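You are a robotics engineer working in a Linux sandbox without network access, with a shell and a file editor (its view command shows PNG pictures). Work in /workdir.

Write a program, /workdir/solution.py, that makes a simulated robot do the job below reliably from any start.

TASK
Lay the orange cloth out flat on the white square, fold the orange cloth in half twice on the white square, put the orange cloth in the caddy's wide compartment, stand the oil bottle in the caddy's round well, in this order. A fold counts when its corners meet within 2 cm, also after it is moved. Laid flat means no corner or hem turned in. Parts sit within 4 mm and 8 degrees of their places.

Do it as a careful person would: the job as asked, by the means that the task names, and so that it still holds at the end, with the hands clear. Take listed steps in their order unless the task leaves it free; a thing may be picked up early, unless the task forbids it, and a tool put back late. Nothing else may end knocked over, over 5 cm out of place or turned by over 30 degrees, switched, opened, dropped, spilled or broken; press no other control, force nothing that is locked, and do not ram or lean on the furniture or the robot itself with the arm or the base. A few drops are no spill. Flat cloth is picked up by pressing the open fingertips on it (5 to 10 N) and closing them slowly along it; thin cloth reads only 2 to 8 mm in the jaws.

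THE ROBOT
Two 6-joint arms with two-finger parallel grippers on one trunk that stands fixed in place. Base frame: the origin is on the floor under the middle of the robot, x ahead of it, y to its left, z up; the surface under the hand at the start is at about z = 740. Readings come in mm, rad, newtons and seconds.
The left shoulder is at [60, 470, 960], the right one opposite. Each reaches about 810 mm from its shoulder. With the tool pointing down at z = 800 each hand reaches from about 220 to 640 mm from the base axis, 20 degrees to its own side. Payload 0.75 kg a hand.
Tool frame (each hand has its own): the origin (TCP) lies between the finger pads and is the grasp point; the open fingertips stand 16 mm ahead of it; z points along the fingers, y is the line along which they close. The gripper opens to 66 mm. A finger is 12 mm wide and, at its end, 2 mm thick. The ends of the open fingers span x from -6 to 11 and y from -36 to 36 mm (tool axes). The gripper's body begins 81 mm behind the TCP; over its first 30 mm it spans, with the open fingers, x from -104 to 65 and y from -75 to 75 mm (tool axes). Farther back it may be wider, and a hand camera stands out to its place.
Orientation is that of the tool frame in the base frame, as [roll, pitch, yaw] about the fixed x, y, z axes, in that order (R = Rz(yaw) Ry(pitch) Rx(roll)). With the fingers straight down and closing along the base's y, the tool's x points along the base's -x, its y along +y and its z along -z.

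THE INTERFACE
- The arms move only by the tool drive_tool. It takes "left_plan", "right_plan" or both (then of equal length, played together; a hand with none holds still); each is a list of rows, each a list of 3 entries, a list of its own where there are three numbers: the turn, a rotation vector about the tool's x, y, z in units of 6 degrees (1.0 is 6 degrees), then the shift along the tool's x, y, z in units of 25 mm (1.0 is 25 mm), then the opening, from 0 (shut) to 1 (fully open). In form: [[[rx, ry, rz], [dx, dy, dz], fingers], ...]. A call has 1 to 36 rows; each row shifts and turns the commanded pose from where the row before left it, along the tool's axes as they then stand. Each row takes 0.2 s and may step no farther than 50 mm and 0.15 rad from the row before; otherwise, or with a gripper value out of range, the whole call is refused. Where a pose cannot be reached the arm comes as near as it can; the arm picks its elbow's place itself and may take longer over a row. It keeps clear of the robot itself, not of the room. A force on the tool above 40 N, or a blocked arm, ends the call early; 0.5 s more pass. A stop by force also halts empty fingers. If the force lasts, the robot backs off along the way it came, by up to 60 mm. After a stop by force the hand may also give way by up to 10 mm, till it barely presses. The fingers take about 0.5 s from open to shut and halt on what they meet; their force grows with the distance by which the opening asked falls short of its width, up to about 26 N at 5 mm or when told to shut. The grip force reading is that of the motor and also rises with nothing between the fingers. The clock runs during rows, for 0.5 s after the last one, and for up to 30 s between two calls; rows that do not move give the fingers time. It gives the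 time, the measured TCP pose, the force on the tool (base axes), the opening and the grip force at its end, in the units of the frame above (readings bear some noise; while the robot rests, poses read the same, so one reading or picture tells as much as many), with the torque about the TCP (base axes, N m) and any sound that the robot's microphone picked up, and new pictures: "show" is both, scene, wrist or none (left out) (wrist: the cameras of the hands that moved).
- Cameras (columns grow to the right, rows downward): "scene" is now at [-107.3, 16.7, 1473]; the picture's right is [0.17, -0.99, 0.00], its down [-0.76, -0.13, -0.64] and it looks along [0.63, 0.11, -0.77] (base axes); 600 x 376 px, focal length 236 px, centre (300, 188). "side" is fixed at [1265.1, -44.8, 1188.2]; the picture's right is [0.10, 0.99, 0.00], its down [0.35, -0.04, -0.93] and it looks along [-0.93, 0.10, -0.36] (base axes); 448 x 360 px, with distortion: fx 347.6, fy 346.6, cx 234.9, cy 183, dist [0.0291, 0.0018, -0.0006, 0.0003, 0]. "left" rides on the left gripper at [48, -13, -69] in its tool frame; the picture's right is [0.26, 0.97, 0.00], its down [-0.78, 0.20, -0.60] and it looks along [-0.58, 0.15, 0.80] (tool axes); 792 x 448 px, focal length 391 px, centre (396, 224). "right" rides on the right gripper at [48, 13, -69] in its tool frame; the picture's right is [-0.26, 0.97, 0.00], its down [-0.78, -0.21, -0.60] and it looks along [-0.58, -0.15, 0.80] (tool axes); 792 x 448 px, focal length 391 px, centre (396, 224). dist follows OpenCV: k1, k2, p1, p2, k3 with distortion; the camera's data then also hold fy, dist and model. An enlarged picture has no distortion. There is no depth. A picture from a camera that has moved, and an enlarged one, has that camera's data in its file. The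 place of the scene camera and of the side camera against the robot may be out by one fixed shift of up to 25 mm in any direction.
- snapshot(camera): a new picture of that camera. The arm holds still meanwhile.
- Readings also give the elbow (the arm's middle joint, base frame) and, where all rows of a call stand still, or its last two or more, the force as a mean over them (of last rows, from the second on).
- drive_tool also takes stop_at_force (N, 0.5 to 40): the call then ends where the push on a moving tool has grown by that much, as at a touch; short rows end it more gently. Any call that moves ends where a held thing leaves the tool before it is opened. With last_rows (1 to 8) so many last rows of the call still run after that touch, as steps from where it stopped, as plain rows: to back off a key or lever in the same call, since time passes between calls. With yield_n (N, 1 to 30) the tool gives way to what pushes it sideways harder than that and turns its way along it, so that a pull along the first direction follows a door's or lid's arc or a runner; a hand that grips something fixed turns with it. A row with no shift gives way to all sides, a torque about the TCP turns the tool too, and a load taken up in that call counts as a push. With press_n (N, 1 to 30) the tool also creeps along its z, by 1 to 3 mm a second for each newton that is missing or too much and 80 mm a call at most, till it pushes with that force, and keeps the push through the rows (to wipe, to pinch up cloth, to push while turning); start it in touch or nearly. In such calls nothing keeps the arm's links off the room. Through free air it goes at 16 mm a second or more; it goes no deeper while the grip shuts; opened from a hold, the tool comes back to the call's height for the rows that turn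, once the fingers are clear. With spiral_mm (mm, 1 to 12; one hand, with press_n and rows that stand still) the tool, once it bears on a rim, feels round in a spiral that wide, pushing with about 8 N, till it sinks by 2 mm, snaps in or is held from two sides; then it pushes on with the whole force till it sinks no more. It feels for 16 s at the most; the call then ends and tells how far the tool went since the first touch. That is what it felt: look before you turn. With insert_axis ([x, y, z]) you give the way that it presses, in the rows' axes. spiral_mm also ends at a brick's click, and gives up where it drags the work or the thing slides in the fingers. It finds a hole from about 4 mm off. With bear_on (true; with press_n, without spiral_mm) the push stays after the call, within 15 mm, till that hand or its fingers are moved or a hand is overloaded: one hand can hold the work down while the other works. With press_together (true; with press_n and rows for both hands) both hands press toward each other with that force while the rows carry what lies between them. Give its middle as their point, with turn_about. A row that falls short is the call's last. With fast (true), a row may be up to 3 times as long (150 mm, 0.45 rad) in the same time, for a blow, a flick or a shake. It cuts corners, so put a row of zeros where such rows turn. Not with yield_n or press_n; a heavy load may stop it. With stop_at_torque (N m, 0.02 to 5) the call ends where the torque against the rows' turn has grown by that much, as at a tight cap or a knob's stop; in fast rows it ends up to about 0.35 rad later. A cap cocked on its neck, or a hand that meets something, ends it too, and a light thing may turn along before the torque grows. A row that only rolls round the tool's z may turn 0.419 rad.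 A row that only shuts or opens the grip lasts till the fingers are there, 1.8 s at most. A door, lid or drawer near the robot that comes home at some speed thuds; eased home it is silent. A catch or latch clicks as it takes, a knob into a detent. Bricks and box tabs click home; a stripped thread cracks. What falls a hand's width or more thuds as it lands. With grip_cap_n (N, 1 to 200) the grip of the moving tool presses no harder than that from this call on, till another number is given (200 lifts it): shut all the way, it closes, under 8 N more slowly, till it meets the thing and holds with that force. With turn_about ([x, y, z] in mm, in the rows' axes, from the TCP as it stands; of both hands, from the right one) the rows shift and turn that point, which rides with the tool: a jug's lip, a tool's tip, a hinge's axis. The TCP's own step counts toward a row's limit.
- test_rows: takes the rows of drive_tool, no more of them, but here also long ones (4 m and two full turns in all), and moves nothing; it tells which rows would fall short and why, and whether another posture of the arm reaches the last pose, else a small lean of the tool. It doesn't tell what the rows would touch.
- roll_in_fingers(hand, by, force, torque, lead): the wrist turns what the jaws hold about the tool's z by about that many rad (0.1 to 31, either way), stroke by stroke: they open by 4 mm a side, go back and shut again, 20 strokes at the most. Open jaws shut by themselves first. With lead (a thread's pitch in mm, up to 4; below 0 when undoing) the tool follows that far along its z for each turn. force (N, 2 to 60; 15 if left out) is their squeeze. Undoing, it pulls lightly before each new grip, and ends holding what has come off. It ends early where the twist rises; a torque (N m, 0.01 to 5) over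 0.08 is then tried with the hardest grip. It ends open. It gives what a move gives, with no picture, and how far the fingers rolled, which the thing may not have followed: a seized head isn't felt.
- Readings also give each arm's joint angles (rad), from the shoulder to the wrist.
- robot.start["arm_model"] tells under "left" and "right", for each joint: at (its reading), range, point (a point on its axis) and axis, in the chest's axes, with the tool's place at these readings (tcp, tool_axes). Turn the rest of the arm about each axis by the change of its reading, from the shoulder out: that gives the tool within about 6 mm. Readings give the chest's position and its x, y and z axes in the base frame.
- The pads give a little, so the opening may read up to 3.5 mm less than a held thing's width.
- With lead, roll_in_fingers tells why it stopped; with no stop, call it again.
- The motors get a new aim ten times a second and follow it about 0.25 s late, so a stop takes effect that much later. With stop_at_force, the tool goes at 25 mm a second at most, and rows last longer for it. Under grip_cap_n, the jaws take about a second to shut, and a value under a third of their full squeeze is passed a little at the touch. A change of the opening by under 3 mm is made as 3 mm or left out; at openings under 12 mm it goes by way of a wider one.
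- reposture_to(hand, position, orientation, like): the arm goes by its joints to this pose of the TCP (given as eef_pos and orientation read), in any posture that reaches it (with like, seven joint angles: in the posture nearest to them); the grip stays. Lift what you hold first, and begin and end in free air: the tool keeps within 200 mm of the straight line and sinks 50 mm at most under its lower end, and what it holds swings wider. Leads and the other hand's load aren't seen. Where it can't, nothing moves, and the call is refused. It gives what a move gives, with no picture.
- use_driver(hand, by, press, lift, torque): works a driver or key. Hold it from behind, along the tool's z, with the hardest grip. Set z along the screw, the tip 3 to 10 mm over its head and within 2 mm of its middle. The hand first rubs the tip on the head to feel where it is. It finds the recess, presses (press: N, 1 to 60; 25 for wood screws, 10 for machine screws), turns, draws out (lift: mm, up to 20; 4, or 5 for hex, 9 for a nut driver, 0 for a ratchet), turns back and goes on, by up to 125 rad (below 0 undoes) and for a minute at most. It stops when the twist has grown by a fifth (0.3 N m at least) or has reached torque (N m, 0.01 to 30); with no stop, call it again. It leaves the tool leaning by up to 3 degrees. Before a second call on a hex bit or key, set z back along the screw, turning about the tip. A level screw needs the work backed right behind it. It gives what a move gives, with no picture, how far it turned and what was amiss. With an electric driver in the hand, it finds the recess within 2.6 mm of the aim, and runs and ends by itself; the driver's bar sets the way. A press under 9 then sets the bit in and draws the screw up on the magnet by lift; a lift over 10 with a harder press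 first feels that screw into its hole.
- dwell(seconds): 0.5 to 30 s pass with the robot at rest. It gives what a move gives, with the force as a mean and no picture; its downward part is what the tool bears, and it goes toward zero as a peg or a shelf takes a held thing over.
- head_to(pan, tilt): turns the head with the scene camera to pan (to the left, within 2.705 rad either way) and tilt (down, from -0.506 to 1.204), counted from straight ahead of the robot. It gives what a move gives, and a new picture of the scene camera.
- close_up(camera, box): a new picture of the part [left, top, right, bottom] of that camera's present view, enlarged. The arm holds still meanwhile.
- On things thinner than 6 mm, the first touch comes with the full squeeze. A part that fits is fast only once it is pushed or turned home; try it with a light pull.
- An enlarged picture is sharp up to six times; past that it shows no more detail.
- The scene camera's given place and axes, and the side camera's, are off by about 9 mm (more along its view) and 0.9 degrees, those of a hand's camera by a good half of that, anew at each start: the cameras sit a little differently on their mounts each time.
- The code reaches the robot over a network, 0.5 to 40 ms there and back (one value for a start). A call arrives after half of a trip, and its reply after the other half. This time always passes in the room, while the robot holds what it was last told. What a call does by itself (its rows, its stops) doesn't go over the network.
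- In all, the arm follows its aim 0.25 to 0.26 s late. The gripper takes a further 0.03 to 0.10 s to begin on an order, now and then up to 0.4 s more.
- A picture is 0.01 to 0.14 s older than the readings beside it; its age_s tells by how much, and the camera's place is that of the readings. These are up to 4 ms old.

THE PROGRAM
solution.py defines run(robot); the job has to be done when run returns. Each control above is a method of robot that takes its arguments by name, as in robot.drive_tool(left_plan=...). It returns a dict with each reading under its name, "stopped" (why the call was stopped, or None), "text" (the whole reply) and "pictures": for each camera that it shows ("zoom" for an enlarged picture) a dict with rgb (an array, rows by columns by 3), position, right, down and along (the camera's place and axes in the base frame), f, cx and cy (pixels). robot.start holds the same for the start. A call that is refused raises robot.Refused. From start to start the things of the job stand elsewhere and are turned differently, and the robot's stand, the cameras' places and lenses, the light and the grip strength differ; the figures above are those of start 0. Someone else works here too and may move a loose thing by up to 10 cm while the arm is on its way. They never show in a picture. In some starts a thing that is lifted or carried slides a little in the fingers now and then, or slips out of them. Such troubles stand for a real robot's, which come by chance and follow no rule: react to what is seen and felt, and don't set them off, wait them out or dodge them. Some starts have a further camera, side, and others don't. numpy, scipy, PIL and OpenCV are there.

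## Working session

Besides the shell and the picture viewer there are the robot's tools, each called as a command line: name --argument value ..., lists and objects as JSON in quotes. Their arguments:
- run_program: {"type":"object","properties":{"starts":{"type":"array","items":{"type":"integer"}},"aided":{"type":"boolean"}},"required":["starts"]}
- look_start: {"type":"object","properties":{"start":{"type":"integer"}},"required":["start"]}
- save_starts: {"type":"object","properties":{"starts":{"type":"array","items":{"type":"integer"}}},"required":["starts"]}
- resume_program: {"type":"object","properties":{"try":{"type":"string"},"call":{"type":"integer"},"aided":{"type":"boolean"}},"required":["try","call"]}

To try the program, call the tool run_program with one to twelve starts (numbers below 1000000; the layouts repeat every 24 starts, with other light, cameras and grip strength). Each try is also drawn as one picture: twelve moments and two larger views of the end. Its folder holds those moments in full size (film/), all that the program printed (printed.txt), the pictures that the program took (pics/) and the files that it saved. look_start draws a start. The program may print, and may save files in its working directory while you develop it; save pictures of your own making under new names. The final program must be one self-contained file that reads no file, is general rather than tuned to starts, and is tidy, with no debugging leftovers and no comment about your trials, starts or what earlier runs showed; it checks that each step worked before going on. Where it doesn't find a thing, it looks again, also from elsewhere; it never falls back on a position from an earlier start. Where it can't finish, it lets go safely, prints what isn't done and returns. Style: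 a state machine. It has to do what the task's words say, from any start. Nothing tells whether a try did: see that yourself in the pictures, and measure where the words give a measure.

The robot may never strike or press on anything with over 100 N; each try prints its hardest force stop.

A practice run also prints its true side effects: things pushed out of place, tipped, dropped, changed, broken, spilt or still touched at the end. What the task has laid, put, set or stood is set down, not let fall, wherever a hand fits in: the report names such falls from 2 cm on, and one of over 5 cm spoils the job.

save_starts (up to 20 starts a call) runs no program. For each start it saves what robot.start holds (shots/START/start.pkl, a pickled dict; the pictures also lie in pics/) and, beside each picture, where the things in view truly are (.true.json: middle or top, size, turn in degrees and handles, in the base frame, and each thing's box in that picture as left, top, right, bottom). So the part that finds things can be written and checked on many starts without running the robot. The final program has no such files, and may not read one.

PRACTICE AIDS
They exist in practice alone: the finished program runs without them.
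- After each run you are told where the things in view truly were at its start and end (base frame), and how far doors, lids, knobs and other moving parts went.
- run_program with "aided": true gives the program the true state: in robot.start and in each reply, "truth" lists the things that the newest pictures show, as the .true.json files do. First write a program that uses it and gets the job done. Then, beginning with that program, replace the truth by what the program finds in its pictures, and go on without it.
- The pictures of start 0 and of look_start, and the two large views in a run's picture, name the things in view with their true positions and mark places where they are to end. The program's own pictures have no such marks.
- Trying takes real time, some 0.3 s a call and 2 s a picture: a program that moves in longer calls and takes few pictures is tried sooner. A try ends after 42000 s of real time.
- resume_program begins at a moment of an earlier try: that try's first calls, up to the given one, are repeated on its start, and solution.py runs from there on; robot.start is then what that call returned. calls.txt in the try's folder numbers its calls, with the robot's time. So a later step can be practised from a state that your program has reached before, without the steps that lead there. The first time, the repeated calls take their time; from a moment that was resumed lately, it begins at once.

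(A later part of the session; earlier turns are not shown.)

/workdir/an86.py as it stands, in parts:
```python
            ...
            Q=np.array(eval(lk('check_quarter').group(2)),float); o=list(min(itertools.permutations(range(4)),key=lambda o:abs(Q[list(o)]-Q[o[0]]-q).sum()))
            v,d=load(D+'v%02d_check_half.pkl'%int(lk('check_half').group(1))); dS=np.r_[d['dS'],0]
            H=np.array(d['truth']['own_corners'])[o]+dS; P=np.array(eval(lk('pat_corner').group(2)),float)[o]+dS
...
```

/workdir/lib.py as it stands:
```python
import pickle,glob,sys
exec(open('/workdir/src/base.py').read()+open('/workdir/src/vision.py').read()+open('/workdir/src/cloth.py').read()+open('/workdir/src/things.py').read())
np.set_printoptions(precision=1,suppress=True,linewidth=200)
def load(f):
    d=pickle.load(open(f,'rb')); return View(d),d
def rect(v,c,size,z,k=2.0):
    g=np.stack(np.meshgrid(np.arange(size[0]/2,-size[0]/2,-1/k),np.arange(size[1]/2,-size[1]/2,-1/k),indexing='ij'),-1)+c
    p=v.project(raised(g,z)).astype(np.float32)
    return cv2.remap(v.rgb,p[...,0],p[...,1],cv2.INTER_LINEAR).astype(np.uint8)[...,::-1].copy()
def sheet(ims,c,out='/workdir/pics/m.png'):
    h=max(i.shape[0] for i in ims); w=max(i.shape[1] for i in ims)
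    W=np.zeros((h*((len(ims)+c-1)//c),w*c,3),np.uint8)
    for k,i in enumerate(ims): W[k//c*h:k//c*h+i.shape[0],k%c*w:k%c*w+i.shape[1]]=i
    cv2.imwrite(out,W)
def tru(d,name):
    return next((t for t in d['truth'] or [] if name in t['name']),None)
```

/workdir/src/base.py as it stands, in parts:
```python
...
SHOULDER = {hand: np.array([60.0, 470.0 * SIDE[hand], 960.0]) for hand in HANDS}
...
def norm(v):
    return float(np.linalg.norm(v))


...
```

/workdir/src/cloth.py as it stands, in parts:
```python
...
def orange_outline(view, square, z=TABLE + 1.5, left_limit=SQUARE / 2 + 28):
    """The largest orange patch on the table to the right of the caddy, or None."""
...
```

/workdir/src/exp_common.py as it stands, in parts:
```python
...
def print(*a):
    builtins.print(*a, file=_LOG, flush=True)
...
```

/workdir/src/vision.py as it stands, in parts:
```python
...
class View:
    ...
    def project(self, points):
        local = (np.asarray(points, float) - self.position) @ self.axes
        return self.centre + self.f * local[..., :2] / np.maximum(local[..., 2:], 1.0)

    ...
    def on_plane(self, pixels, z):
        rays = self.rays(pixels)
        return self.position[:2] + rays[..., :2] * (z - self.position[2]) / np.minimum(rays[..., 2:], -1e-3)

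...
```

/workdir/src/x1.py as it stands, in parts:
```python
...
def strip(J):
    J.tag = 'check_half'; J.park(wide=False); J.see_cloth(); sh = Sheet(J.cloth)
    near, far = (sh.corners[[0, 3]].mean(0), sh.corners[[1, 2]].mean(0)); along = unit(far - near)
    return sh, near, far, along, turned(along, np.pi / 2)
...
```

View /workdir/pics/m.png

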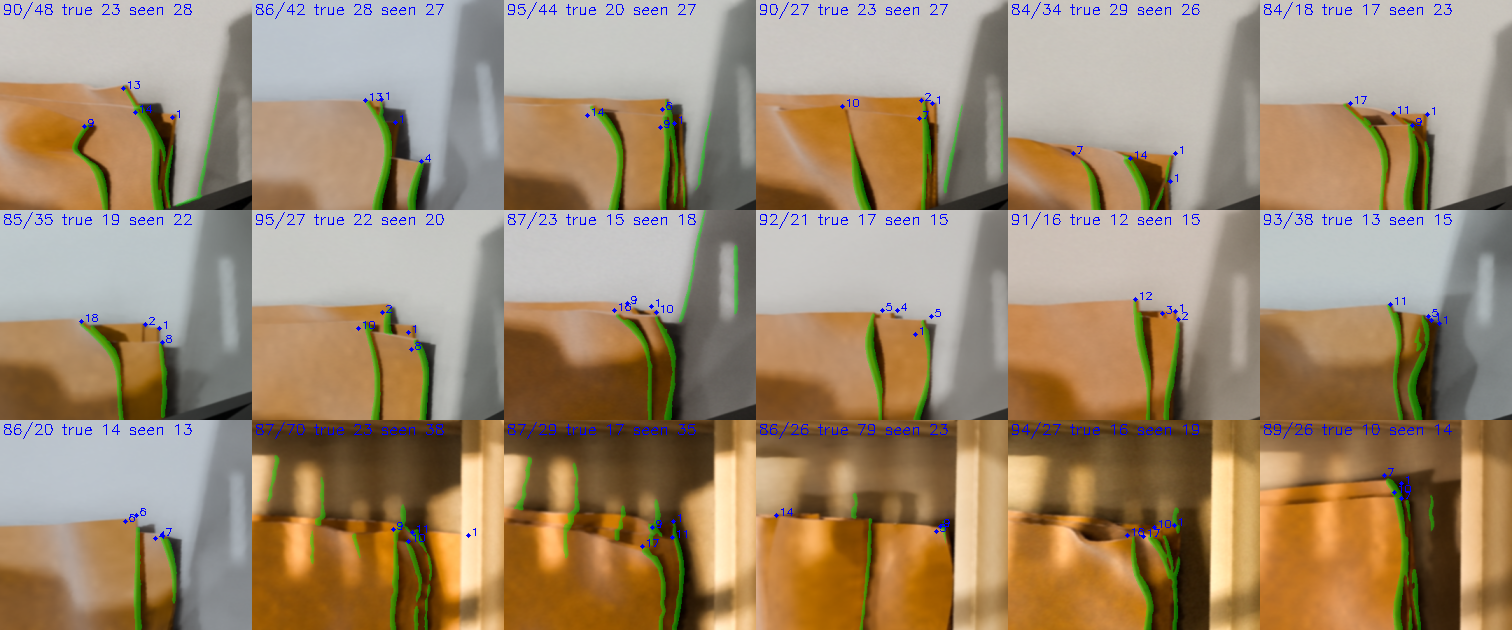

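```bash
cd /workdir; cat > an104.py <<'EOF'
# history of Bl through the folds
from lib import *
import re
out=[]
for r in sys.argv[1:]:
  for D in sorted(glob.glob(f'runs/{r}_start*/')):
    L=open(D+'log.txt').read().split('\n')
    looks=[(i,l.split()[2],int(l.split()[1])) for i,l in enumerate(L) if l.startswith('LOOK')]
    P=lambda lk:pickle.load(open(D+'v%02d_%s.pkl'%(lk[2],lk[1]),'rb'))
    T=lambda lk:np.array(P(lk)['truth']['own_corners'])
    for i,l in enumerate(L):
        if not l.startswith('## fold_once'): continue
        before=[k for k in looks if k[0]<i][-1]; after=[k for k in looks if k[0]>i][:4]
        if [k[1] for k in after]!=['hang','check_half','pat_corner','check_quarter']: continue
        C=T(before); rr=np.argsort(C[:,1])[:2]; ll=np.argsort(C[:,1])[2:]; rr=rr[np.argsort(C[rr,0])]; ll=ll[np.argsort(C[ll,0])]; Br,Tr,Tl,Bl=rr[0],rr[1],ll[1],ll[0]
        H,F,Q=(T(k) for k in after[1:]); sp=lambda C:max(norm(a-b) for a in C for b in C)
        path=''.join({'take_apex':'|','lay_toward':'T','lay_away':'A','tug':'g','fold_once':'F'}.get(x.split()[1],'') for x in L[:i] if x.startswith('## '))
        cuts=[x for x in L[:i] if 'sheet sides' in x][-1]; cuts=np.array(re.search(r'cuts \[(.*?)\]',cuts).group(1).split(),float)
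        f=lambda v:'%3d%4d'%tuple(v[:2])
        out.append((Q[Bl,2],'%s/%s Sx%d %-16s flat z%2d cut%4.1f |half Bl-Tl%s z%2d,%2d |fan%s z%2d,%2d sp%2d |pat%s z%2d,%2d sp%2d'%(r,D[14:-1],round(P(before)['square'][0],-1),path[-16:],C[Bl,2]-740,cuts[3],f(H[Bl]-H[Tl]),H[Bl,2]-740,H[Tl,2]-740,f(F[Bl]-F[Br]),F[Bl,2]-740,F[Tl,2]-740,sp(F),f(Q[Bl]-Q[Br]),Q[Bl,2]-740,Q[Tl,2]-740,sp(Q))))
out.sort(reverse=True); print('\n'.join(o[1] for o in out))
EOF
python3 an104.py 064 065 066
```

```text
065/69 Sx400 |T|TAgAg         flat z11 cut 2.6 |half Bl-Tl 15  14 z 1,21 |fan -9  -2 z30, 8 sp30 |pat -5  -6 z22, 9 sp22
066/85 Sx550 |T|||TA          flat z 8 cut 5.3 |half Bl-Tl -1  -2 z 1, 4 |fan -1  11 z21,10 sp22 |pat  3   7 z18, 8 sp19
065/66 Sx600 |TTggAAAATg      flat z 9 cut 2.8 |half Bl-Tl -2   4 z 1, 1 |fan  9 -10 z29,19 sp29 |pat 13 -16 z18,12 sp26
066/84 Sx600 |TAgg            flat z11 cut 5.9 |half Bl-Tl -1   3 z 1, 6 |fan  0   8 z20,11 sp20 |pat  1   6 z17, 9 sp17
066/87 Sx410 |TAg             flat z10 cut 2.7 |half Bl-Tl -5   2 z 1, 1 |fan -5  -2 z19,11 sp18 |pat -3  -4 z16,10 sp15
064/80 Sx400 |TA              flat z 9 cut 2.8 |half Bl-Tl  0   9 z 1,12 |fan  3   5 z20, 5 sp21 |pat  4   3 z16, 5 sp17
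066/95 Sx590 |TAgF|TTg        flat z 7 cut 5.9 |half Bl-Tl -1  -1 z 1, 6 |fan  4  18 z17,11 sp24 |pat  4  15 z14, 9 sp20
066/94 Sx500 |TTg             flat z 3 cut 0.2 |half Bl-Tl -8   4 z 7, 3 |fan -1   3 z18,17 sp17 |pat  0   1 z13,13 sp12
066/86 Sx500 |TAgF|TA         flat z 7 cut 3.7 |half Bl-Tl -4  16 z 1,14 |fan  7  -4 z14, 1 sp29 |pat  8  -5 z13, 1 sp28
065/68 Sx550 |TAF|TA          flat z 1 cut 2.7 |half Bl-Tl -6   5 z 2,13 |fan -1   5 z14, 7 sp13 |pat  1   3 z13, 6 sp12
064/82 Sx600 |TAAggF|TAg      flat z 3 cut 2.5 |half Bl-Tl -2  -4 z 1, 4 |fan  0   9 z12,10 sp22 |pat  0   8 z13,10 sp20
066/91 Sx500 |TA              flat z 2 cut 1.9 |half Bl-Tl -1   3 z 1,12 |fan  2   7 z12, 3 sp13 |pat  3   3 z12, 2 sp12
065/70 Sx500 |TTg             flat z 1 cut 2.7 |half Bl-Tl -4   2 z 1, 1 |fan  4   5 z12,12 sp12 |pat  4   3 z12,11 sp12
065/65 Sx500 |TT              flat z 3 cut 1.8 |half Bl-Tl  5   7 z 9,21 |fan  0   7 z24, 7 sp24 |pat  4   3 z12, 6 sp20
064/82 Sx600 |TAAgg           flat z 6 cut 4.9 |half Bl-Tl -6  -3 z 1,12 |fan -3  14 z12, 7 sp23 |pat -2  12 z12, 7 sp21
064/78 Sx500 |TA              flat z 6 cut 4.0 |half Bl-Tl  5   4 z 2,20 |fan -1   3 z21, 9 sp20 |pat  1   1 z12, 5 sp17
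066/93 Sx400 |TTTAAg          flat z 2 cut 1.4 |half Bl-Tl -2   4 z 3,12 |fan  5   3 z11, 7 sp13 |pat  4   4 z11, 5 sp13
065/67 Sx500 |TA              flat z 3 cut 1.2 |half Bl-Tl -1   4 z 1,10 |fan  4   7 z13, 4 sp14 |pat  4   5 z11, 4 sp11
065/65 Sx500 |TTF|TA          flat z 5 cut 0.5 |half Bl-Tl -2  -6 z 1,12 |fan  7   4 z13, 1 sp19 |pat  7   3 z11, 1 sp17
065/64 Sx550 |TTgA            flat z 3 cut 3.6 |half Bl-Tl  0  -3 z 1, 3 |fan -7  -6 z11, 5 sp17 |pat -6  -9 z11, 5 sp18
065/61 Sx550 |TAAF|TA         flat z 3 cut 1.6 |half Bl-Tl  2   7 z 2,19 |fan  1  -5 z17, 4 sp17 |pat  2  -8 z11, 5 sp19
065/61 Sx550 |TAA             flat z 2 cut 0.0 |half Bl-Tl  6  16 z 3,22 |fan  5   1 z14, 3 sp15 |pat  7   0 z11, 4 sp18
066/95 Sx590 |TAg             flat z 1 cut 2.5 |half Bl-Tl -1  -7 z 1, 3 |fan  2   7 z10, 9 sp21 |pat  2   7 z10, 8 sp22
066/90 Sx600 |TTA             flat z 1 cut 1.4 |half Bl-Tl -1   2 z15,20 |fan -2  27 z10, 7 sp29 |pat -2  22 z10, 7 sp23
065/60 Sx600 |TT|TAAg         flat z13 cut 7.6 |half Bl-Tl -9 -13 z 4, 1 |fan -4  22 z 9,13 sp30 |pat -4  24 z10,11 sp32
064/75 Sx500 |T|TAg           flat z 1 cut 2.3 |half Bl-Tl -1   6 z 5, 8 |fan  3  -2 z17,15 sp14 |pat  6  -5 z10, 8 sp11
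064/74 Sx550 |TA              flat z 1 cut 1.5 |half Bl-Tl -3   0 z 1, 5 |fan -1  -3 z12, 8 sp13 |pat  0  -5 z10, 7 sp13
066/90 Sx600 |TTAF||TAg       flat z 8 cut 4.8 |half Bl-Tl-18  -9 z12,10 |fan  0  29 z 6,14 sp30 |pat -4  22 z 9,14 sp23
065/70 Sx500 |TTgF|TAA        flat z 1 cut 1.5 |half Bl-Tl -1   4 z 6, 8 |fan  5  -5 z14,12 sp14 |pat  4  -5 z 9, 8 sp10
065/63 Sx410 |TAg             flat z 3 cut 0.3 |half Bl-Tl -3   0 z 1, 3 |fan  2   1 z 9, 5 sp11 |pat  2  -2 z 9, 6 sp11
064/81 Sx550 |TA              flat z 1 cut 0.4 |half Bl-Tl -5   2 z 1, 3 |fan -2  -9 z 9, 4 sp13 |pat -1 -10 z 9, 4 sp14
064/80 Sx400 |TAF|TT          flat z 1 cut 2.4 |half Bl-Tl -2   7 z 4, 4 |fan -5 -11 z11,11 sp18 |pat -5 -12 z 9, 9 sp18
064/73 Sx490 |TA              flat z 2 cut 0.3 |half Bl-Tl -4   0 z 2,12 |fan -1  -9 z10, 1 sp20 |pat  0 -11 z 9, 1 sp20
066/94 Sx500 |TTgF|TA         flat z 1 cut 1.8 |half Bl-Tl -3   3 z11,17 |fan 10  11 z11, 2 sp17 |pat 10   4 z 8, 5 sp12
066/89 Sx500 |TA              flat z 2 cut 1.6 |half Bl-Tl -3   4 z 1, 5 |fan -2  -5 z 8, 6 sp10 |pat -2  -6 z 8, 5 sp 9
066/88 Sx550 |||TAAAATg       flat z 1 cut 1.6 |half Bl-Tl -4   0 z 8,12 |fan  4  13 z 8,13 sp16 |pat  5   5 z 8, 8 sp 9
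065/71 Sx590 |TAg             flat z 1 cut 1.5 |half Bl-Tl -3   3 z 3, 4 |fan  2   4 z 9, 8 sp 7 |pat  3   4 z 8, 7 sp 7
065/64 Sx550 |TTgAF|TAg       flat z 2 cut 2.7 |half Bl-Tl -8  -5 z 1, 7 |fan  4   8 z 7, 1 sp22 |pat  6   6 z 8, 1 sp21
064/72 Sx460 |TAA             flat z 1 cut 3.7 |half Bl-Tl 12  13 z 9,26 |fan  2   2 z 8, 8 sp 7 |pat  2  -1 z 8, 7 sp 7
066/87 Sx410 |TAgF|T|TA       flat z 1 cut 2.5 |half Bl-Tl -7   2 z 9,12 |fan -2   6 z 7,10 sp11 |pat  0   3 z 7, 8 sp 9
066/84 Sx600 |TAggF|TA        flat z 1 cut 2.5 |half Bl-Tl -4  -3 z 8,11 |fan 13  28 z 7,14 sp31 |pat 11  27 z 7,14 sp29
065/68 Sx550 |TA              flat z 1 cut 1.5 |half Bl-Tl -2   2 z 2, 4 |fan 25  10 z 8, 5 sp27 |pat 25  10 z 7, 6 sp27
065/63 Sx410 |TAgF|TAAg       flat z 1 cut 1.1 |half Bl-Tl-12   1 z13,10 |fan  1   6 z 6, 9 sp17 |pat  3  -4 z 7, 7 sp13
065/62 Sx500 |TAF|TA          flat z 1 cut 2.8 |half Bl-Tl -8   3 z 8, 8 |fan -1   3 z 9, 8 sp 8 |pat  1  -1 z 7, 6 sp 7
066/86 Sx500 |TAg             flat z 1 cut 1.1 |half Bl-Tl -2   6 z 6, 5 |fan  7   7 z 7, 7 sp16 |pat  8   4 z 6, 6 sp14
065/62 Sx500 |TA              flat z 1 cut 0.0 |half Bl-Tl -1   2 z 3, 4 |fan -4   0 z 5, 6 sp19 |pat -4  -3 z 6, 6 sp19
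064/83 Sx500 |TA              flat z 1 cut 0.7 |half Bl-Tl -3   3 z 1, 8 |fan-10  -6 z 6, 2 sp24 |pat-11  -7 z 6, 1 sp24
064/77 Sx490 |TA              flat z 1 cut 1.5 |half Bl-Tl -6   2 z 1, 1 |fan  0   8 z 5, 6 sp16 |pat  0   2 z 6, 6 sp11
064/76 Sx450 |TA              flat z 1 cut 1.8 |half Bl-Tl -8  -1 z 1, 2 |fan -1  -4 z 8, 5 sp19 |pat -2  -6 z 6, 4 sp18
066/92 Sx550 |TTAg            flat z 1 cut 2.6 |half Bl-Tl -9  -9 z 7, 9 |fan  7  10 z 7, 6 sp20 |pat  9   7 z 5, 5 sp17
065/67 Sx500 |TAF|TA          flat z 1 cut 2.4 |half Bl-Tl -3   4 z 5, 7 |fan  3  -1 z 6, 7 sp 8 |pat  3  -1 z 5, 5 sp 6
064/79 Sx440 |TA              flat z 1 cut 0.9 |half Bl-Tl  3   5 z 6,12 |fan  0  -5 z10, 4 sp17 |pat  2  -7 z 5, 4 sp19
```

```bash
cd /workdir; cat > an105.py <<'EOF'
# stack offsets by layout
from lib import *
import re
out=[]
for r in sys.argv[1:]:
  for D in sorted(glob.glob(f'runs/{r}_start*/')):
    L=open(D+'log.txt').read().split('\n')
    looks=[(i,l.split()[2],int(l.split()[1])) for i,l in enumerate(L) if l.startswith('LOOK')]
    P=lambda lk:pickle.load(open(D+'v%02d_%s.pkl'%(lk[2],lk[1]),'rb'))
    T=lambda lk:np.array(P(lk)['truth']['own_corners'])
    for i,l in enumerate(L):
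        if not l.startswith('## fold_once'): continue
        before=[k for k in looks if k[0]<i][-1]; after=[k for k in looks if k[0]>i][:4]
        if [k[1] for k in after]!=['hang','check_half','pat_corner','check_quarter']: continue
        C=T(before); rr=np.argsort(C[:,1])[:2]; ll=np.argsort(C[:,1])[2:]; rr=rr[np.argsort(C[rr,0])]; ll=ll[np.argsort(C[ll,0])]; Br,Tr,Tl,Bl=rr[0],rr[1],ll[1],ll[0]
        H,F,Q=(T(k) for k in after[1:]); sp=lambda C:max(norm(a-b) for a in C for b in C)
        d=P(before); S=d['square']; h=P(after[1]); lh=h['hands']['left']; dS=d['dS']
        fan=[x for x in L[after[1][0]:after[2][0]] if x.strip().startswith('fan<')][-1]; end=np.array(re.search(r'l \[(.*?)\]',fan).group(1).split(),float); lag=np.array(re.search(r'lag\[(.*?)\]',fan).group(1).split(),float)
        f=lambda v:'%4d%4d'%tuple(v[:2])
        out.append((round(S[0],-1),'%s/%s S%d,%3d w%d |half Tr-Br%s Tl-Bl%s tilt%.2f|end-Br y%4d reach%d lag%s|Br moved%s|Tl-Tr%s Bl-Br%s sp%2d'%(r,D[14:-1],round(S[0],-1),round(S[1],-1),norm(H[Bl]-H[Br]),f(H[Tr]-H[Br]),f(H[Tl]-H[Bl]),np.arccos(-lh[1][2,2]),end[1]-dS[1]-H[Br,1],norm(end[:2]-SHOULDER['left'][:2]),f(lag),f(F[Br]-H[Br]),f(Q[Tl]-Q[Tr]),f(Q[Bl]-Q[Br]),sp(Q))))
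out.sort(reverse=True); print('\n'.join(o[1] for o in out))
EOF
python3 an105.py 065 066
```

```text
066/90 S600, 10 w306 |half Tr-Br   2   2 Tl-Bl   1  -2 tilt0.12|end-Br y  17 reach686 lag   0   0|Br moved  -1  -1|Tl-Tr  -7  -4 Bl-Br  -2  22 sp23
066/90 S600, 10 w290 |half Tr-Br  10   6 Tl-Bl  18   9 tilt0.23|end-Br y  26 reach660 lag   0   3|Br moved   0   0|Tl-Tr  -8  -5 Bl-Br  -4  22 sp23
066/84 S600, 10 w311 |half Tr-Br  11   3 Tl-Bl   4   3 tilt0.14|end-Br y  19 reach690 lag   2   1|Br moved  -3  -1|Tl-Tr  -1   1 Bl-Br  11  27 sp29
066/84 S600, 10 w297 |half Tr-Br  -7   4 Tl-Bl   1  -3 tilt0.20|end-Br y  17 reach676 lag   0   2|Br moved  -1   0|Tl-Tr  -4  -4 Bl-Br   1   6 sp17
065/66 S600, 10 w285 |half Tr-Br  16 -15 Tl-Bl   2  -4 tilt0.21|end-Br y   1 reach671 lag   0   0|Br moved  -2   0|Tl-Tr -11  -2 Bl-Br  13 -16 sp26
065/60 S600, 10 w287 |half Tr-Br   3   9 Tl-Bl   9  13 tilt0.23|end-Br y  20 reach673 lag   0   1|Br moved  -1  -1|Tl-Tr  -9 -16 Bl-Br  -4  24 sp32
066/95 S590, 20 w311 |half Tr-Br   6   4 Tl-Bl   1   1 tilt0.11|end-Br y  14 reach680 lag   0  -1|Br moved  -7  -3|Tl-Tr  -6  -2 Bl-Br   4  15 sp20
066/95 S590, 20 w296 |half Tr-Br   8   8 Tl-Bl   1   7 tilt0.21|end-Br y  13 reach665 lag   0   0|Br moved   0   1|Tl-Tr -14 -16 Bl-Br   2   7 sp22
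065/71 S590, 20 w316 |half Tr-Br   0  -3 Tl-Bl   3  -3 tilt0.11|end-Br y  15 reach673 lag  -1   0|Br moved  -1  -2|Tl-Tr  -1   6 Bl-Br   3   4 sp 7
066/92 S550, 50 w295 |half Tr-Br  15   8 Tl-Bl   9   9 tilt0.18|end-Br y   4 reach650 lag   0   2|Br moved   0  -1|Tl-Tr  -3 -13 Bl-Br   9   7 sp17
066/88 S550, 60 w314 |half Tr-Br  -9   9 Tl-Bl   4   0 tilt0.07|end-Br y   5 reach655 lag   0  -1|Br moved   0   0|Tl-Tr   2  -1 Bl-Br   5   5 sp 9
066/85 S550, 10 w318 |half Tr-Br  -1   8 Tl-Bl   1   2 tilt0.13|end-Br y  17 reach664 lag   1   0|Br moved  -2  -1|Tl-Tr  -7 -12 Bl-Br   3   7 sp19
065/68 S550, 50 w317 |half Tr-Br   8   6 Tl-Bl   2  -2 tilt0.13|end-Br y  11 reach661 lag   0   1|Br moved  -1   0|Tl-Tr  12   1 Bl-Br  25  10 sp27
065/68 S550, 50 w314 |half Tr-Br  -3   7 Tl-Bl   6  -5 tilt0.09|end-Br y   3 reach656 lag  -2   0|Br moved   0   0|Tl-Tr  -2  -2 Bl-Br   1   3 sp12
065/64 S550, 60 w297 |half Tr-Br   8   8 Tl-Bl   8   5 tilt0.18|end-Br y   1 reach653 lag  -1   0|Br moved  -1   0|Tl-Tr  -8 -19 Bl-Br   6   6 sp21
065/64 S550, 60 w294 |half Tr-Br   4   3 Tl-Bl   0   3 tilt0.18|end-Br y  -2 reach651 lag   2   0|Br moved   0   0|Tl-Tr -12 -14 Bl-Br  -6  -9 sp18
065/61 S550, 10 w317 |half Tr-Br   7   3 Tl-Bl  -2  -7 tilt0.10|end-Br y   7 reach677 lag  -1  -1|Br moved   0   0|Tl-Tr -10   7 Bl-Br   2  -8 sp19
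065/61 S550, 10 w317 |half Tr-Br   2  -3 Tl-Bl  -6 -16 tilt0.11|end-Br y  12 reach669 lag   0   1|Br moved  -1   0|Tl-Tr  -4  16 Bl-Br   7   0 sp18
066/94 S500, 10 w310 |half Tr-Br   0   2 Tl-Bl   3  -3 tilt0.10|end-Br y   5 reach649 lag   0   0|Br moved  -1   0|Tl-Tr   6   0 Bl-Br  10   4 sp12
066/94 S500, 10 w294 |half Tr-Br  -1   3 Tl-Bl   8  -4 tilt0.18|end-Br y  -1 reach635 lag  -1   0|Br moved   0   1|Tl-Tr   0  -1 Bl-Br   0   1 sp12
066/91 S500, 10 w317 |half Tr-Br   0   4 Tl-Bl   1  -3 tilt0.10|end-Br y   8 reach657 lag   0  -1|Br moved  -1   0|Tl-Tr  -2  -5 Bl-Br   3   3 sp12
066/89 S500, 20 w295 |half Tr-Br   4  -1 Tl-Bl   3  -4 tilt0.19|end-Br y   0 reach628 lag  -1   0|Br moved   0   0|Tl-Tr  -9  -2 Bl-Br  -2  -6 sp 9
066/86 S500, 10 w311 |half Tr-Br   2  -5 Tl-Bl   2  -6 tilt0.06|end-Br y   0 reach653 lag   0   0|Br moved  -1  -3|Tl-Tr   5  14 Bl-Br   8   4 sp14
066/86 S500, 10 w298 |half Tr-Br -15  -9 Tl-Bl   4 -16 tilt0.20|end-Br y  -3 reach641 lag   0  -1|Br moved  -9  -5|Tl-Tr  24  15 Bl-Br   8  -5 sp28
065/70 S500, 10 w295 |half Tr-Br  10   0 Tl-Bl   1  -4 tilt0.17|end-Br y   0 reach632 lag   0   0|Br moved   1  -5|Tl-Tr  -4  -1 Bl-Br   4  -5 sp10
065/70 S500, 10 w294 |half Tr-Br   4   6 Tl-Bl   4  -2 tilt0.16|end-Br y   2 reach634 lag   3   1|Br moved  -1   0|Tl-Tr  -4  -5 Bl-Br   4   3 sp12
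065/67 S500,  0 w316 |half Tr-Br  -2   0 Tl-Bl   1  -4 tilt0.08|end-Br y   7 reach655 lag   0   1|Br moved  -2  -1|Tl-Tr   2   0 Bl-Br   4   5 sp11
065/67 S500,  0 w312 |half Tr-Br  -2  -2 Tl-Bl   3  -4 tilt0.08|end-Br y   5 reach650 lag  -1   2|Br moved  -2  -1|Tl-Tr   0  -2 Bl-Br   3  -1 sp 6
065/65 S500, 20 w310 |half Tr-Br  -3   0 Tl-Bl  -5  -7 tilt0.11|end-Br y   6 reach646 lag   0   0|Br moved  -1  -1|Tl-Tr  -7  18 Bl-Br   4   3 sp20
065/65 S500, 20 w297 |half Tr-Br   7  14 Tl-Bl   2   6 tilt0.17|end-Br y   3 reach635 lag   0   0|Br moved  -1   0|Tl-Tr  -1 -14 Bl-Br   7   3 sp17
065/62 S500, 10 w312 |half Tr-Br  -5   3 Tl-Bl   8  -3 tilt0.09|end-Br y   3 reach649 lag   0   0|Br moved  -1  -1|Tl-Tr  -2  -2 Bl-Br   1  -1 sp 7
065/62 S500, 10 w293 |half Tr-Br   2   2 Tl-Bl   1  -2 tilt0.19|end-Br y   0 reach634 lag   1  -1|Br moved   3   1|Tl-Tr -14 -11 Bl-Br  -4  -3 sp19
066/87 S410, 10 w307 |half Tr-Br   1  -3 Tl-Bl   7  -2 tilt0.09|end-Br y   5 reach648 lag  -3   3|Br moved  -1   0|Tl-Tr  -6  -3 Bl-Br   0   3 sp 9
066/87 S410, 10 w297 |half Tr-Br   0   3 Tl-Bl   5  -2 tilt0.16|end-Br y   0 reach639 lag   0   1|Br moved  -1   0|Tl-Tr  -3 -11 Bl-Br  -3  -4 sp15
065/63 S410, 10 w297 |half Tr-Br   3   2 Tl-Bl   3   0 tilt0.15|end-Br y   0 reach643 lag   0   0|Br moved  -1   0|Tl-Tr  -3 -11 Bl-Br   2  -2 sp11
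065/63 S410, 10 w294 |half Tr-Br   3   0 Tl-Bl  12  -1 tilt0.15|end-Br y  -1 reach643 lag   0   0|Br moved  -2   0|Tl-Tr  -5 -10 Bl-Br   3  -4 sp13
066/93 S400, 10 w295 |half Tr-Br   1   0 Tl-Bl   2  -4 tilt0.16|end-Br y   0 reach636 lag   0   0|Br moved   1  -1|Tl-Tr   2   0 Bl-Br   4   4 sp13
065/69 S400, 10 w294 |half Tr-Br   1  -4 Tl-Bl -15 -14 tilt0.17|end-Br y  -2 reach635 lag  -1   0|Br moved   1  -2|Tl-Tr  -4   0 Bl-Br  -5  -6 sp22
```

```bash
cd /workdir; cat > an106.py <<'EOF'
# an106.py DIR...: flat, strip, fanned, patted
from lib import *
ims=[]
for D in sys.argv[1:]:
    D='runs/'+D.replace('/','_start')+'/'
    fs=sorted(glob.glob(D+'v*.pkl'),key=lambda f:int(f[len(D)+1:].split('_')[0]))
    for k,f in enumerate(fs):
        if not f.endswith('check_half.pkl'): continue
        for g,size in ((fs[k-2],(350,360)),(f,(200,360)),(fs[k+1],(200,200))):
            v,d=load(g); C=np.array(d['truth']['own_corners'])+np.r_[d['dS'],0]; o=orange_outline(v,d['square']); c=(o.points.min(0)+o.points.max(0))/2
            s=1.0 if size[0]>300 else 1.25 if size[1]>300 else 1.7
            im=rect(v,c,size,743,s); im=np.ascontiguousarray(np.clip((im.astype(float)*(200/np.percentile(im[...,2],60))-200)*1.6+200,0,255).astype(np.uint8))
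            for p in C:
                q=v.on_plane(v.project(p),743); u=(int((c[1]+size[1]/2-q[1])*s),int((c[0]+size[0]/2-q[0])*s)); cv2.circle(im,u,2,(255,0,0),-1); cv2.putText(im,'%d'%(p[2]-740),(u[0]+3,u[1]),0,.4,(255,0,0),1)
            cv2.putText(im,g[5:8]+'/'+g[14:20],(2,14),0,.5,(255,0,0),1); ims.append(np.pad(im,((0,352-im.shape[0]),(0,0),(0,0))))
rows=[np.hstack(ims[k:k+3]) for k in range(0,len(ims),3)]; sheet(rows,2 if len(rows)>3 else 1)
EOF
python3 an106.py 066/90 066/84 066/95; python3 -c "
import cv2;i=cv2.imread('/workdir/pics/m.png');cv2.imwrite('/workdir/pics/m.png',cv2.resize(i,None,fx=.8,fy=.8,interpolation=cv2.INTER_AREA))"
```

```text
(no output)
```

View /workdir/pics/m.png

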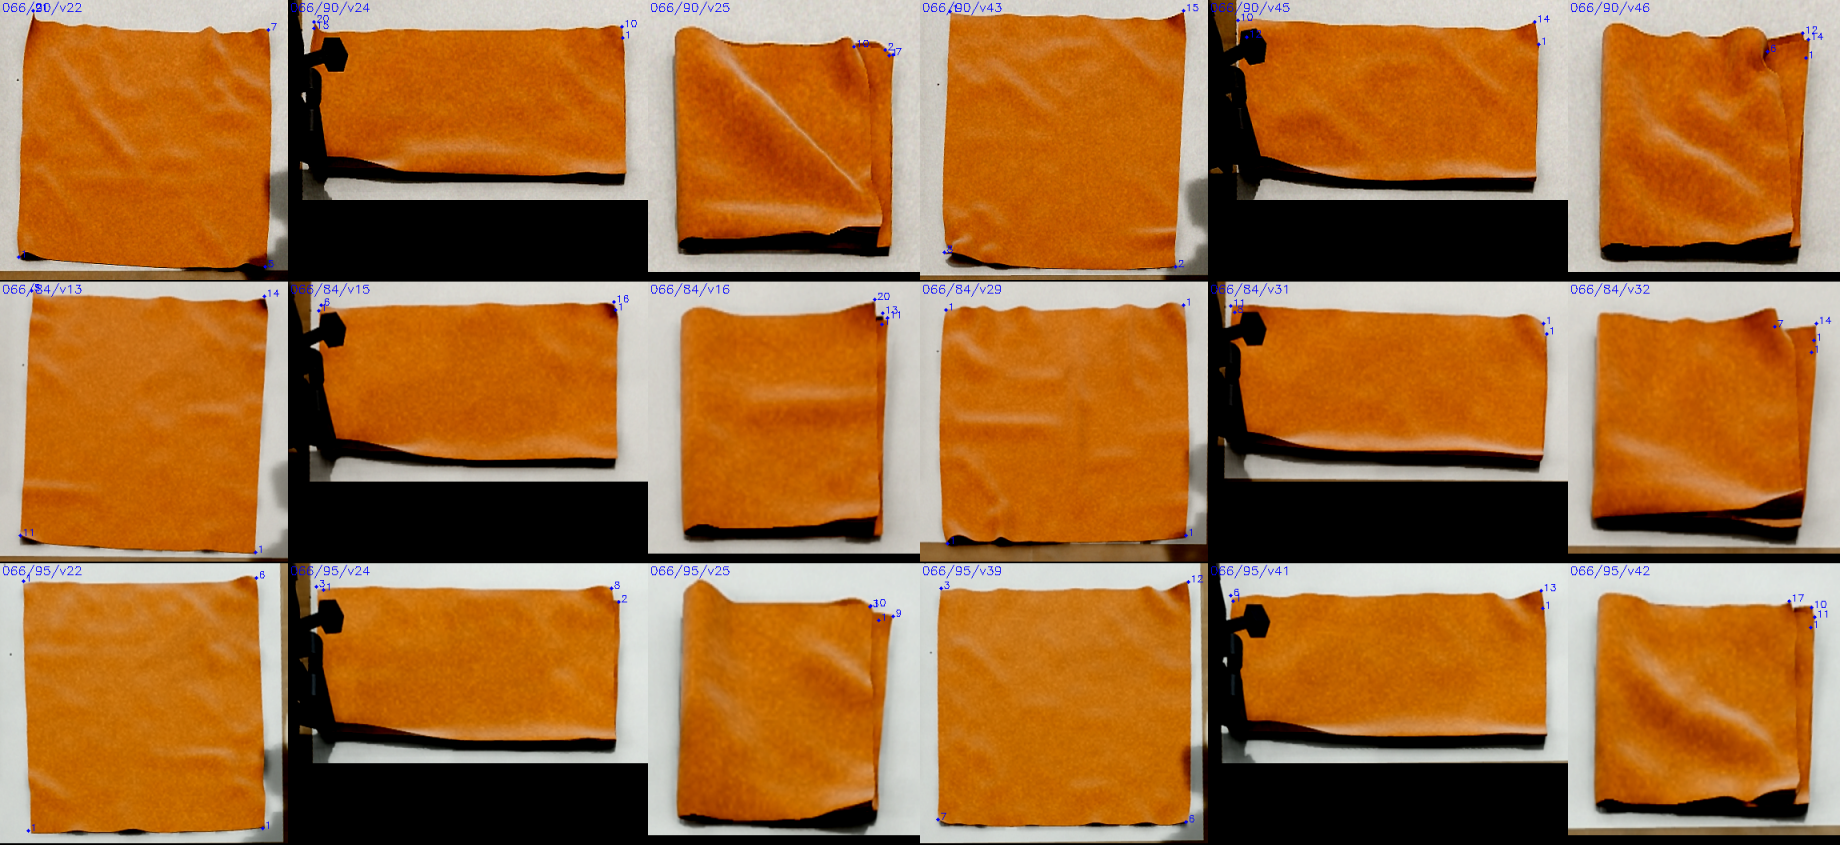

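```bash
cd /workdir && mkdir -p old/v18 && cp -r src/* old/v18/ && wc -l src/{base,vision,cloth,things,handling,grip,job_look,job_flat,job_fold,job_bottle,main}.py && cat src/job_fold.py
```

```text
   336 src/base.py
   234 src/vision.py
   238 src/cloth.py
    99 src/things.py
   334 src/handling.py
    53 src/grip.py
   180 src/job_look.py
   281 src/job_flat.py
   138 src/job_fold.py
   120 src/job_bottle.py
     4 src/main.py
  2017 total

    # ------------------------------------------------------------ states that fold the cloth and put it away

    def fold_once(self):
        """Lifted by the middles of its side hems, the cloth hangs in half; it is laid down so, spine first."""
        arms, sheet = self.arms, Sheet(self.cloth)
        corners = [self.cloth.hem_end(corner, other) for corner, other in zip(sheet.corners, sheet.corners[::-1])]
        pinches = []
        for hand, near, far in (("left", 3, 2), ("right", 0, 1)):
            along = unit(corners[far] - corners[near])
            middle = (corners[near] + corners[far]) / 2
            pinches.append(Pinch.along_hem(hand, middle, along, self.cloth.middle - middle, 11.0, 40.0, True))
        if not all(map(self.on_table, pinches)):
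            return self.take_hem
        if pinches[0].yaw < 0:
            pinches[0].face_about()  # the left hand needs half a turn to the right for the second fold
        if not self.handler.pinch(pinches):
            self.handler.let_go(HANDS)
            return self.survey
        self.inset = self.cloth.depth(arms.pose("left")[0]) + 40.0 * abs(pinches[0].tilt)  # a slanted pleat swings the flap farther
        span = norm(arms.pose("left")[0] - arms.pose("right")[0])
        room = (SQUARE - np.mean(sheet.sides[1::2])) / 2 - 8
        end = np.array([max(self.square[0] - 158, 345.0 if self.square[1] > -30 else 0.0),
                        self.square[1] + np.clip(60 - self.square[1], 8 - room, room)])
        start = np.array([np.clip(self.farthest(720.0, end[1]), end[0] + 200, end[0] + 300), end[1]])
        if not self.handler.lay(start, end, np.mean(sheet.sides[::2]) / 2 - 15, span + 6, ease=4.0, slack=11.0):
            self.handler.let_go(HANDS)
            return self.survey
        self.spine_end = arms.pose("right")[0][:2]
        self.handler.let_go(["right"], sweep=(-22.0, 0.0))
        return self.fold_twice

    def fold_twice(self):
        """The left hand, which has kept its hold, folds the strip's left half onto the right one."""
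        self.park(["right"])
        sheet = Sheet(self.cloth) if self.see_cloth() else None
        start = self.arms.pose("left")[0][:2]
        along = unit(self.spine_end - start)
        edge = sheet and crossing((start, along), (sheet.corners[0], unit(sheet.corners[1] - sheet.corners[0])))
        if edge is None or norm(edge - self.spine_end) > 35 or not 125 < sheet.sides[0] < 175:
            self.handler.let_go(["left"])
            return self.survey
        stretch = max(norm(edge - SHOULDER["left"][:2]) - 707, 0.0)  # so does the lean that a long reach forces on the hand
        flare = np.clip((sheet.corners[1] - sheet.corners[0]) @ along, -4.5, 5.5)  # the free corners are the ones to meet
        allowance = np.array([3.4, 1.7] if norm(self.spine_end - start) > 282 else [8.9, -0.8])  # for a long or a short strip
        self.handler.fan(edge + turned(allowance + [1.2 * flare - self.inset - stretch / 4, -flare], bearing(along)))
        self.spent["spine"] = 0
        return self.pat_corner

    def pat_corner(self):
        """A finger smooths down the four corners, where a curled one would prop up the others."""
        self.step_aside()
        if self.see_cloth() is None:
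            return self.survey
        sheet = Sheet(self.cloth)
        pinch = Pinch("right", sheet.corners[1] - 3.0 * sheet.inward[1], sheet.inward[1], FULL_OPEN)
        if self.on_table(pinch):
            self.handler.smooth([pinch])
            self.park(["right"])
        return self.check_quarter

    def check_quarter(self):
        self.step_aside()
        if self.see_cloth() is None:
            return self.survey
        sides = Sheet(self.cloth).sides
        if sides.min() < 130 or sides.max() > 185:
            return self.survey
        return self.take_spine if self.done[1] else self.check_corners

    def judge_fold(self, spread):
        """Notes whether the corners meet. True if they don't, and there is time to fold anew."""
        self.done[1] = spread < CORNERS_MEET[min(self.spent["refold"], len(CORNERS_MEET) - 1)]
        self.spent["refold"] += not self.done[1]
        return not self.done[1] and self.arms.last["time_s"] < REFOLD_LIMIT

    def check_corners(self):
        sheet = Sheet(self.cloth)
        stack = self.look_beside("right", sheet.corners[1], sheet.yaw, TABLE, 55.0, 25.0)
        self.park(["right"])
        return self.shake_out if self.judge_fold(stack.corner_spread()) else self.take_spine

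    def shake_out(self):
        """A fold that has missed is undone by a pleat of its top corner, to be made anew."""
        self.begin_anew()
        if self.see_cloth() is None:
            return self.survey
        sheet = Sheet(self.cloth)
        pinch = Pinch("right", sheet.corners[1] + 24 * sheet.inward[1], sheet.inward[1], 33.0)
        return self.draw_out(pinch) if self.on_table(pinch) else self.take_tip

    def take_spine(self):
        """The left hand takes the middle of the last fold, which faces the caddy and wraps all the layers."""
        if not self.find_caddy():
            return None
        if not self.spend("spine", len(SCOOPS)):
            return self.shake_out
        corners = Sheet(self.cloth).corners
        depth, rise, thinnest = SCOOPS[self.spent["spine"] - 1]
        self.handler.scoop(corners[2:].mean(0), turned(unit(corners[2] - corners[3]), -np.pi / 2), depth, rise)
        if self.handler.holds("left") and self.arms.width("left") > thinnest:
            return self.stow_cloth
        self.handler.slip_off(["left"])
        return self.check_quarter

    def stow_cloth(self):
        """Trailing behind the hand, the folded cloth slides over the caddy's wall and sinks into the compartment.

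        The hand rights itself on the way, since a leaning gripper would reach as far as the bottle.
        """
        arms = self.arms
        tip, axes = arms.aim("left")
        arms.move({"left": [(raised(tip[:2] - 30 * unit(axes[:2, 2]), TABLE + 38),)]}, speed=110)
        middle, way = self.well - WELL_TO_COMPARTMENT * heading(self.caddy_yaw), heading(self.caddy_yaw + np.pi / 2)
        path = ((-175, 75, SCOOP_LEAN), (-70, 66, 0.7), (-20, 44, 0.4), (20, 34, 0.1), (55, 34, 0.08))
        self.handler.put_down({"left": [(raised(middle + gone * way, TABLE + height), leant(attitude(self.caddy_yaw), -way, lean))
                                        for gone, height, lean in path]}, 85)
        self.handler.let_go(["left"], floor=CADDY_FLOOR + 6)
        return self.check_stowed

    def check_stowed(self):
        """A quarter that covers the middle of the compartment's floor lies within its walls."""
        self.step_aside()
        if self.see_cloth():
            return self.check_quarter
        if len(covered_floor(self.see_caddy(), self.well, self.caddy_yaw)) < 6:
            return self.survey
        self.done[2] = True
        return self.check_layers if self.done[1] else self.take_bottle

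    def check_layers(self):
        """A fold that has come apart in the caddy is taken out by a pleat of its top corner, to be made anew."""
        corner = self.well + turned(STOWED_CORNER - [WELL_TO_COMPARTMENT, 0], self.caddy_yaw)
        if not self.judge_fold(self.look_beside("left", corner, self.caddy_yaw, CADDY_FLOOR, 46.0, 50.0).hem_spread()):
            return self.take_bottle
        self.begin_anew()
        inward = heading(self.caddy_yaw + 0.75 * np.pi)
        return self.bring(Pinch("left", corner + 30 * inward, inward, 33.0, floor=CADDY_FLOOR + 2), 230.0)
```

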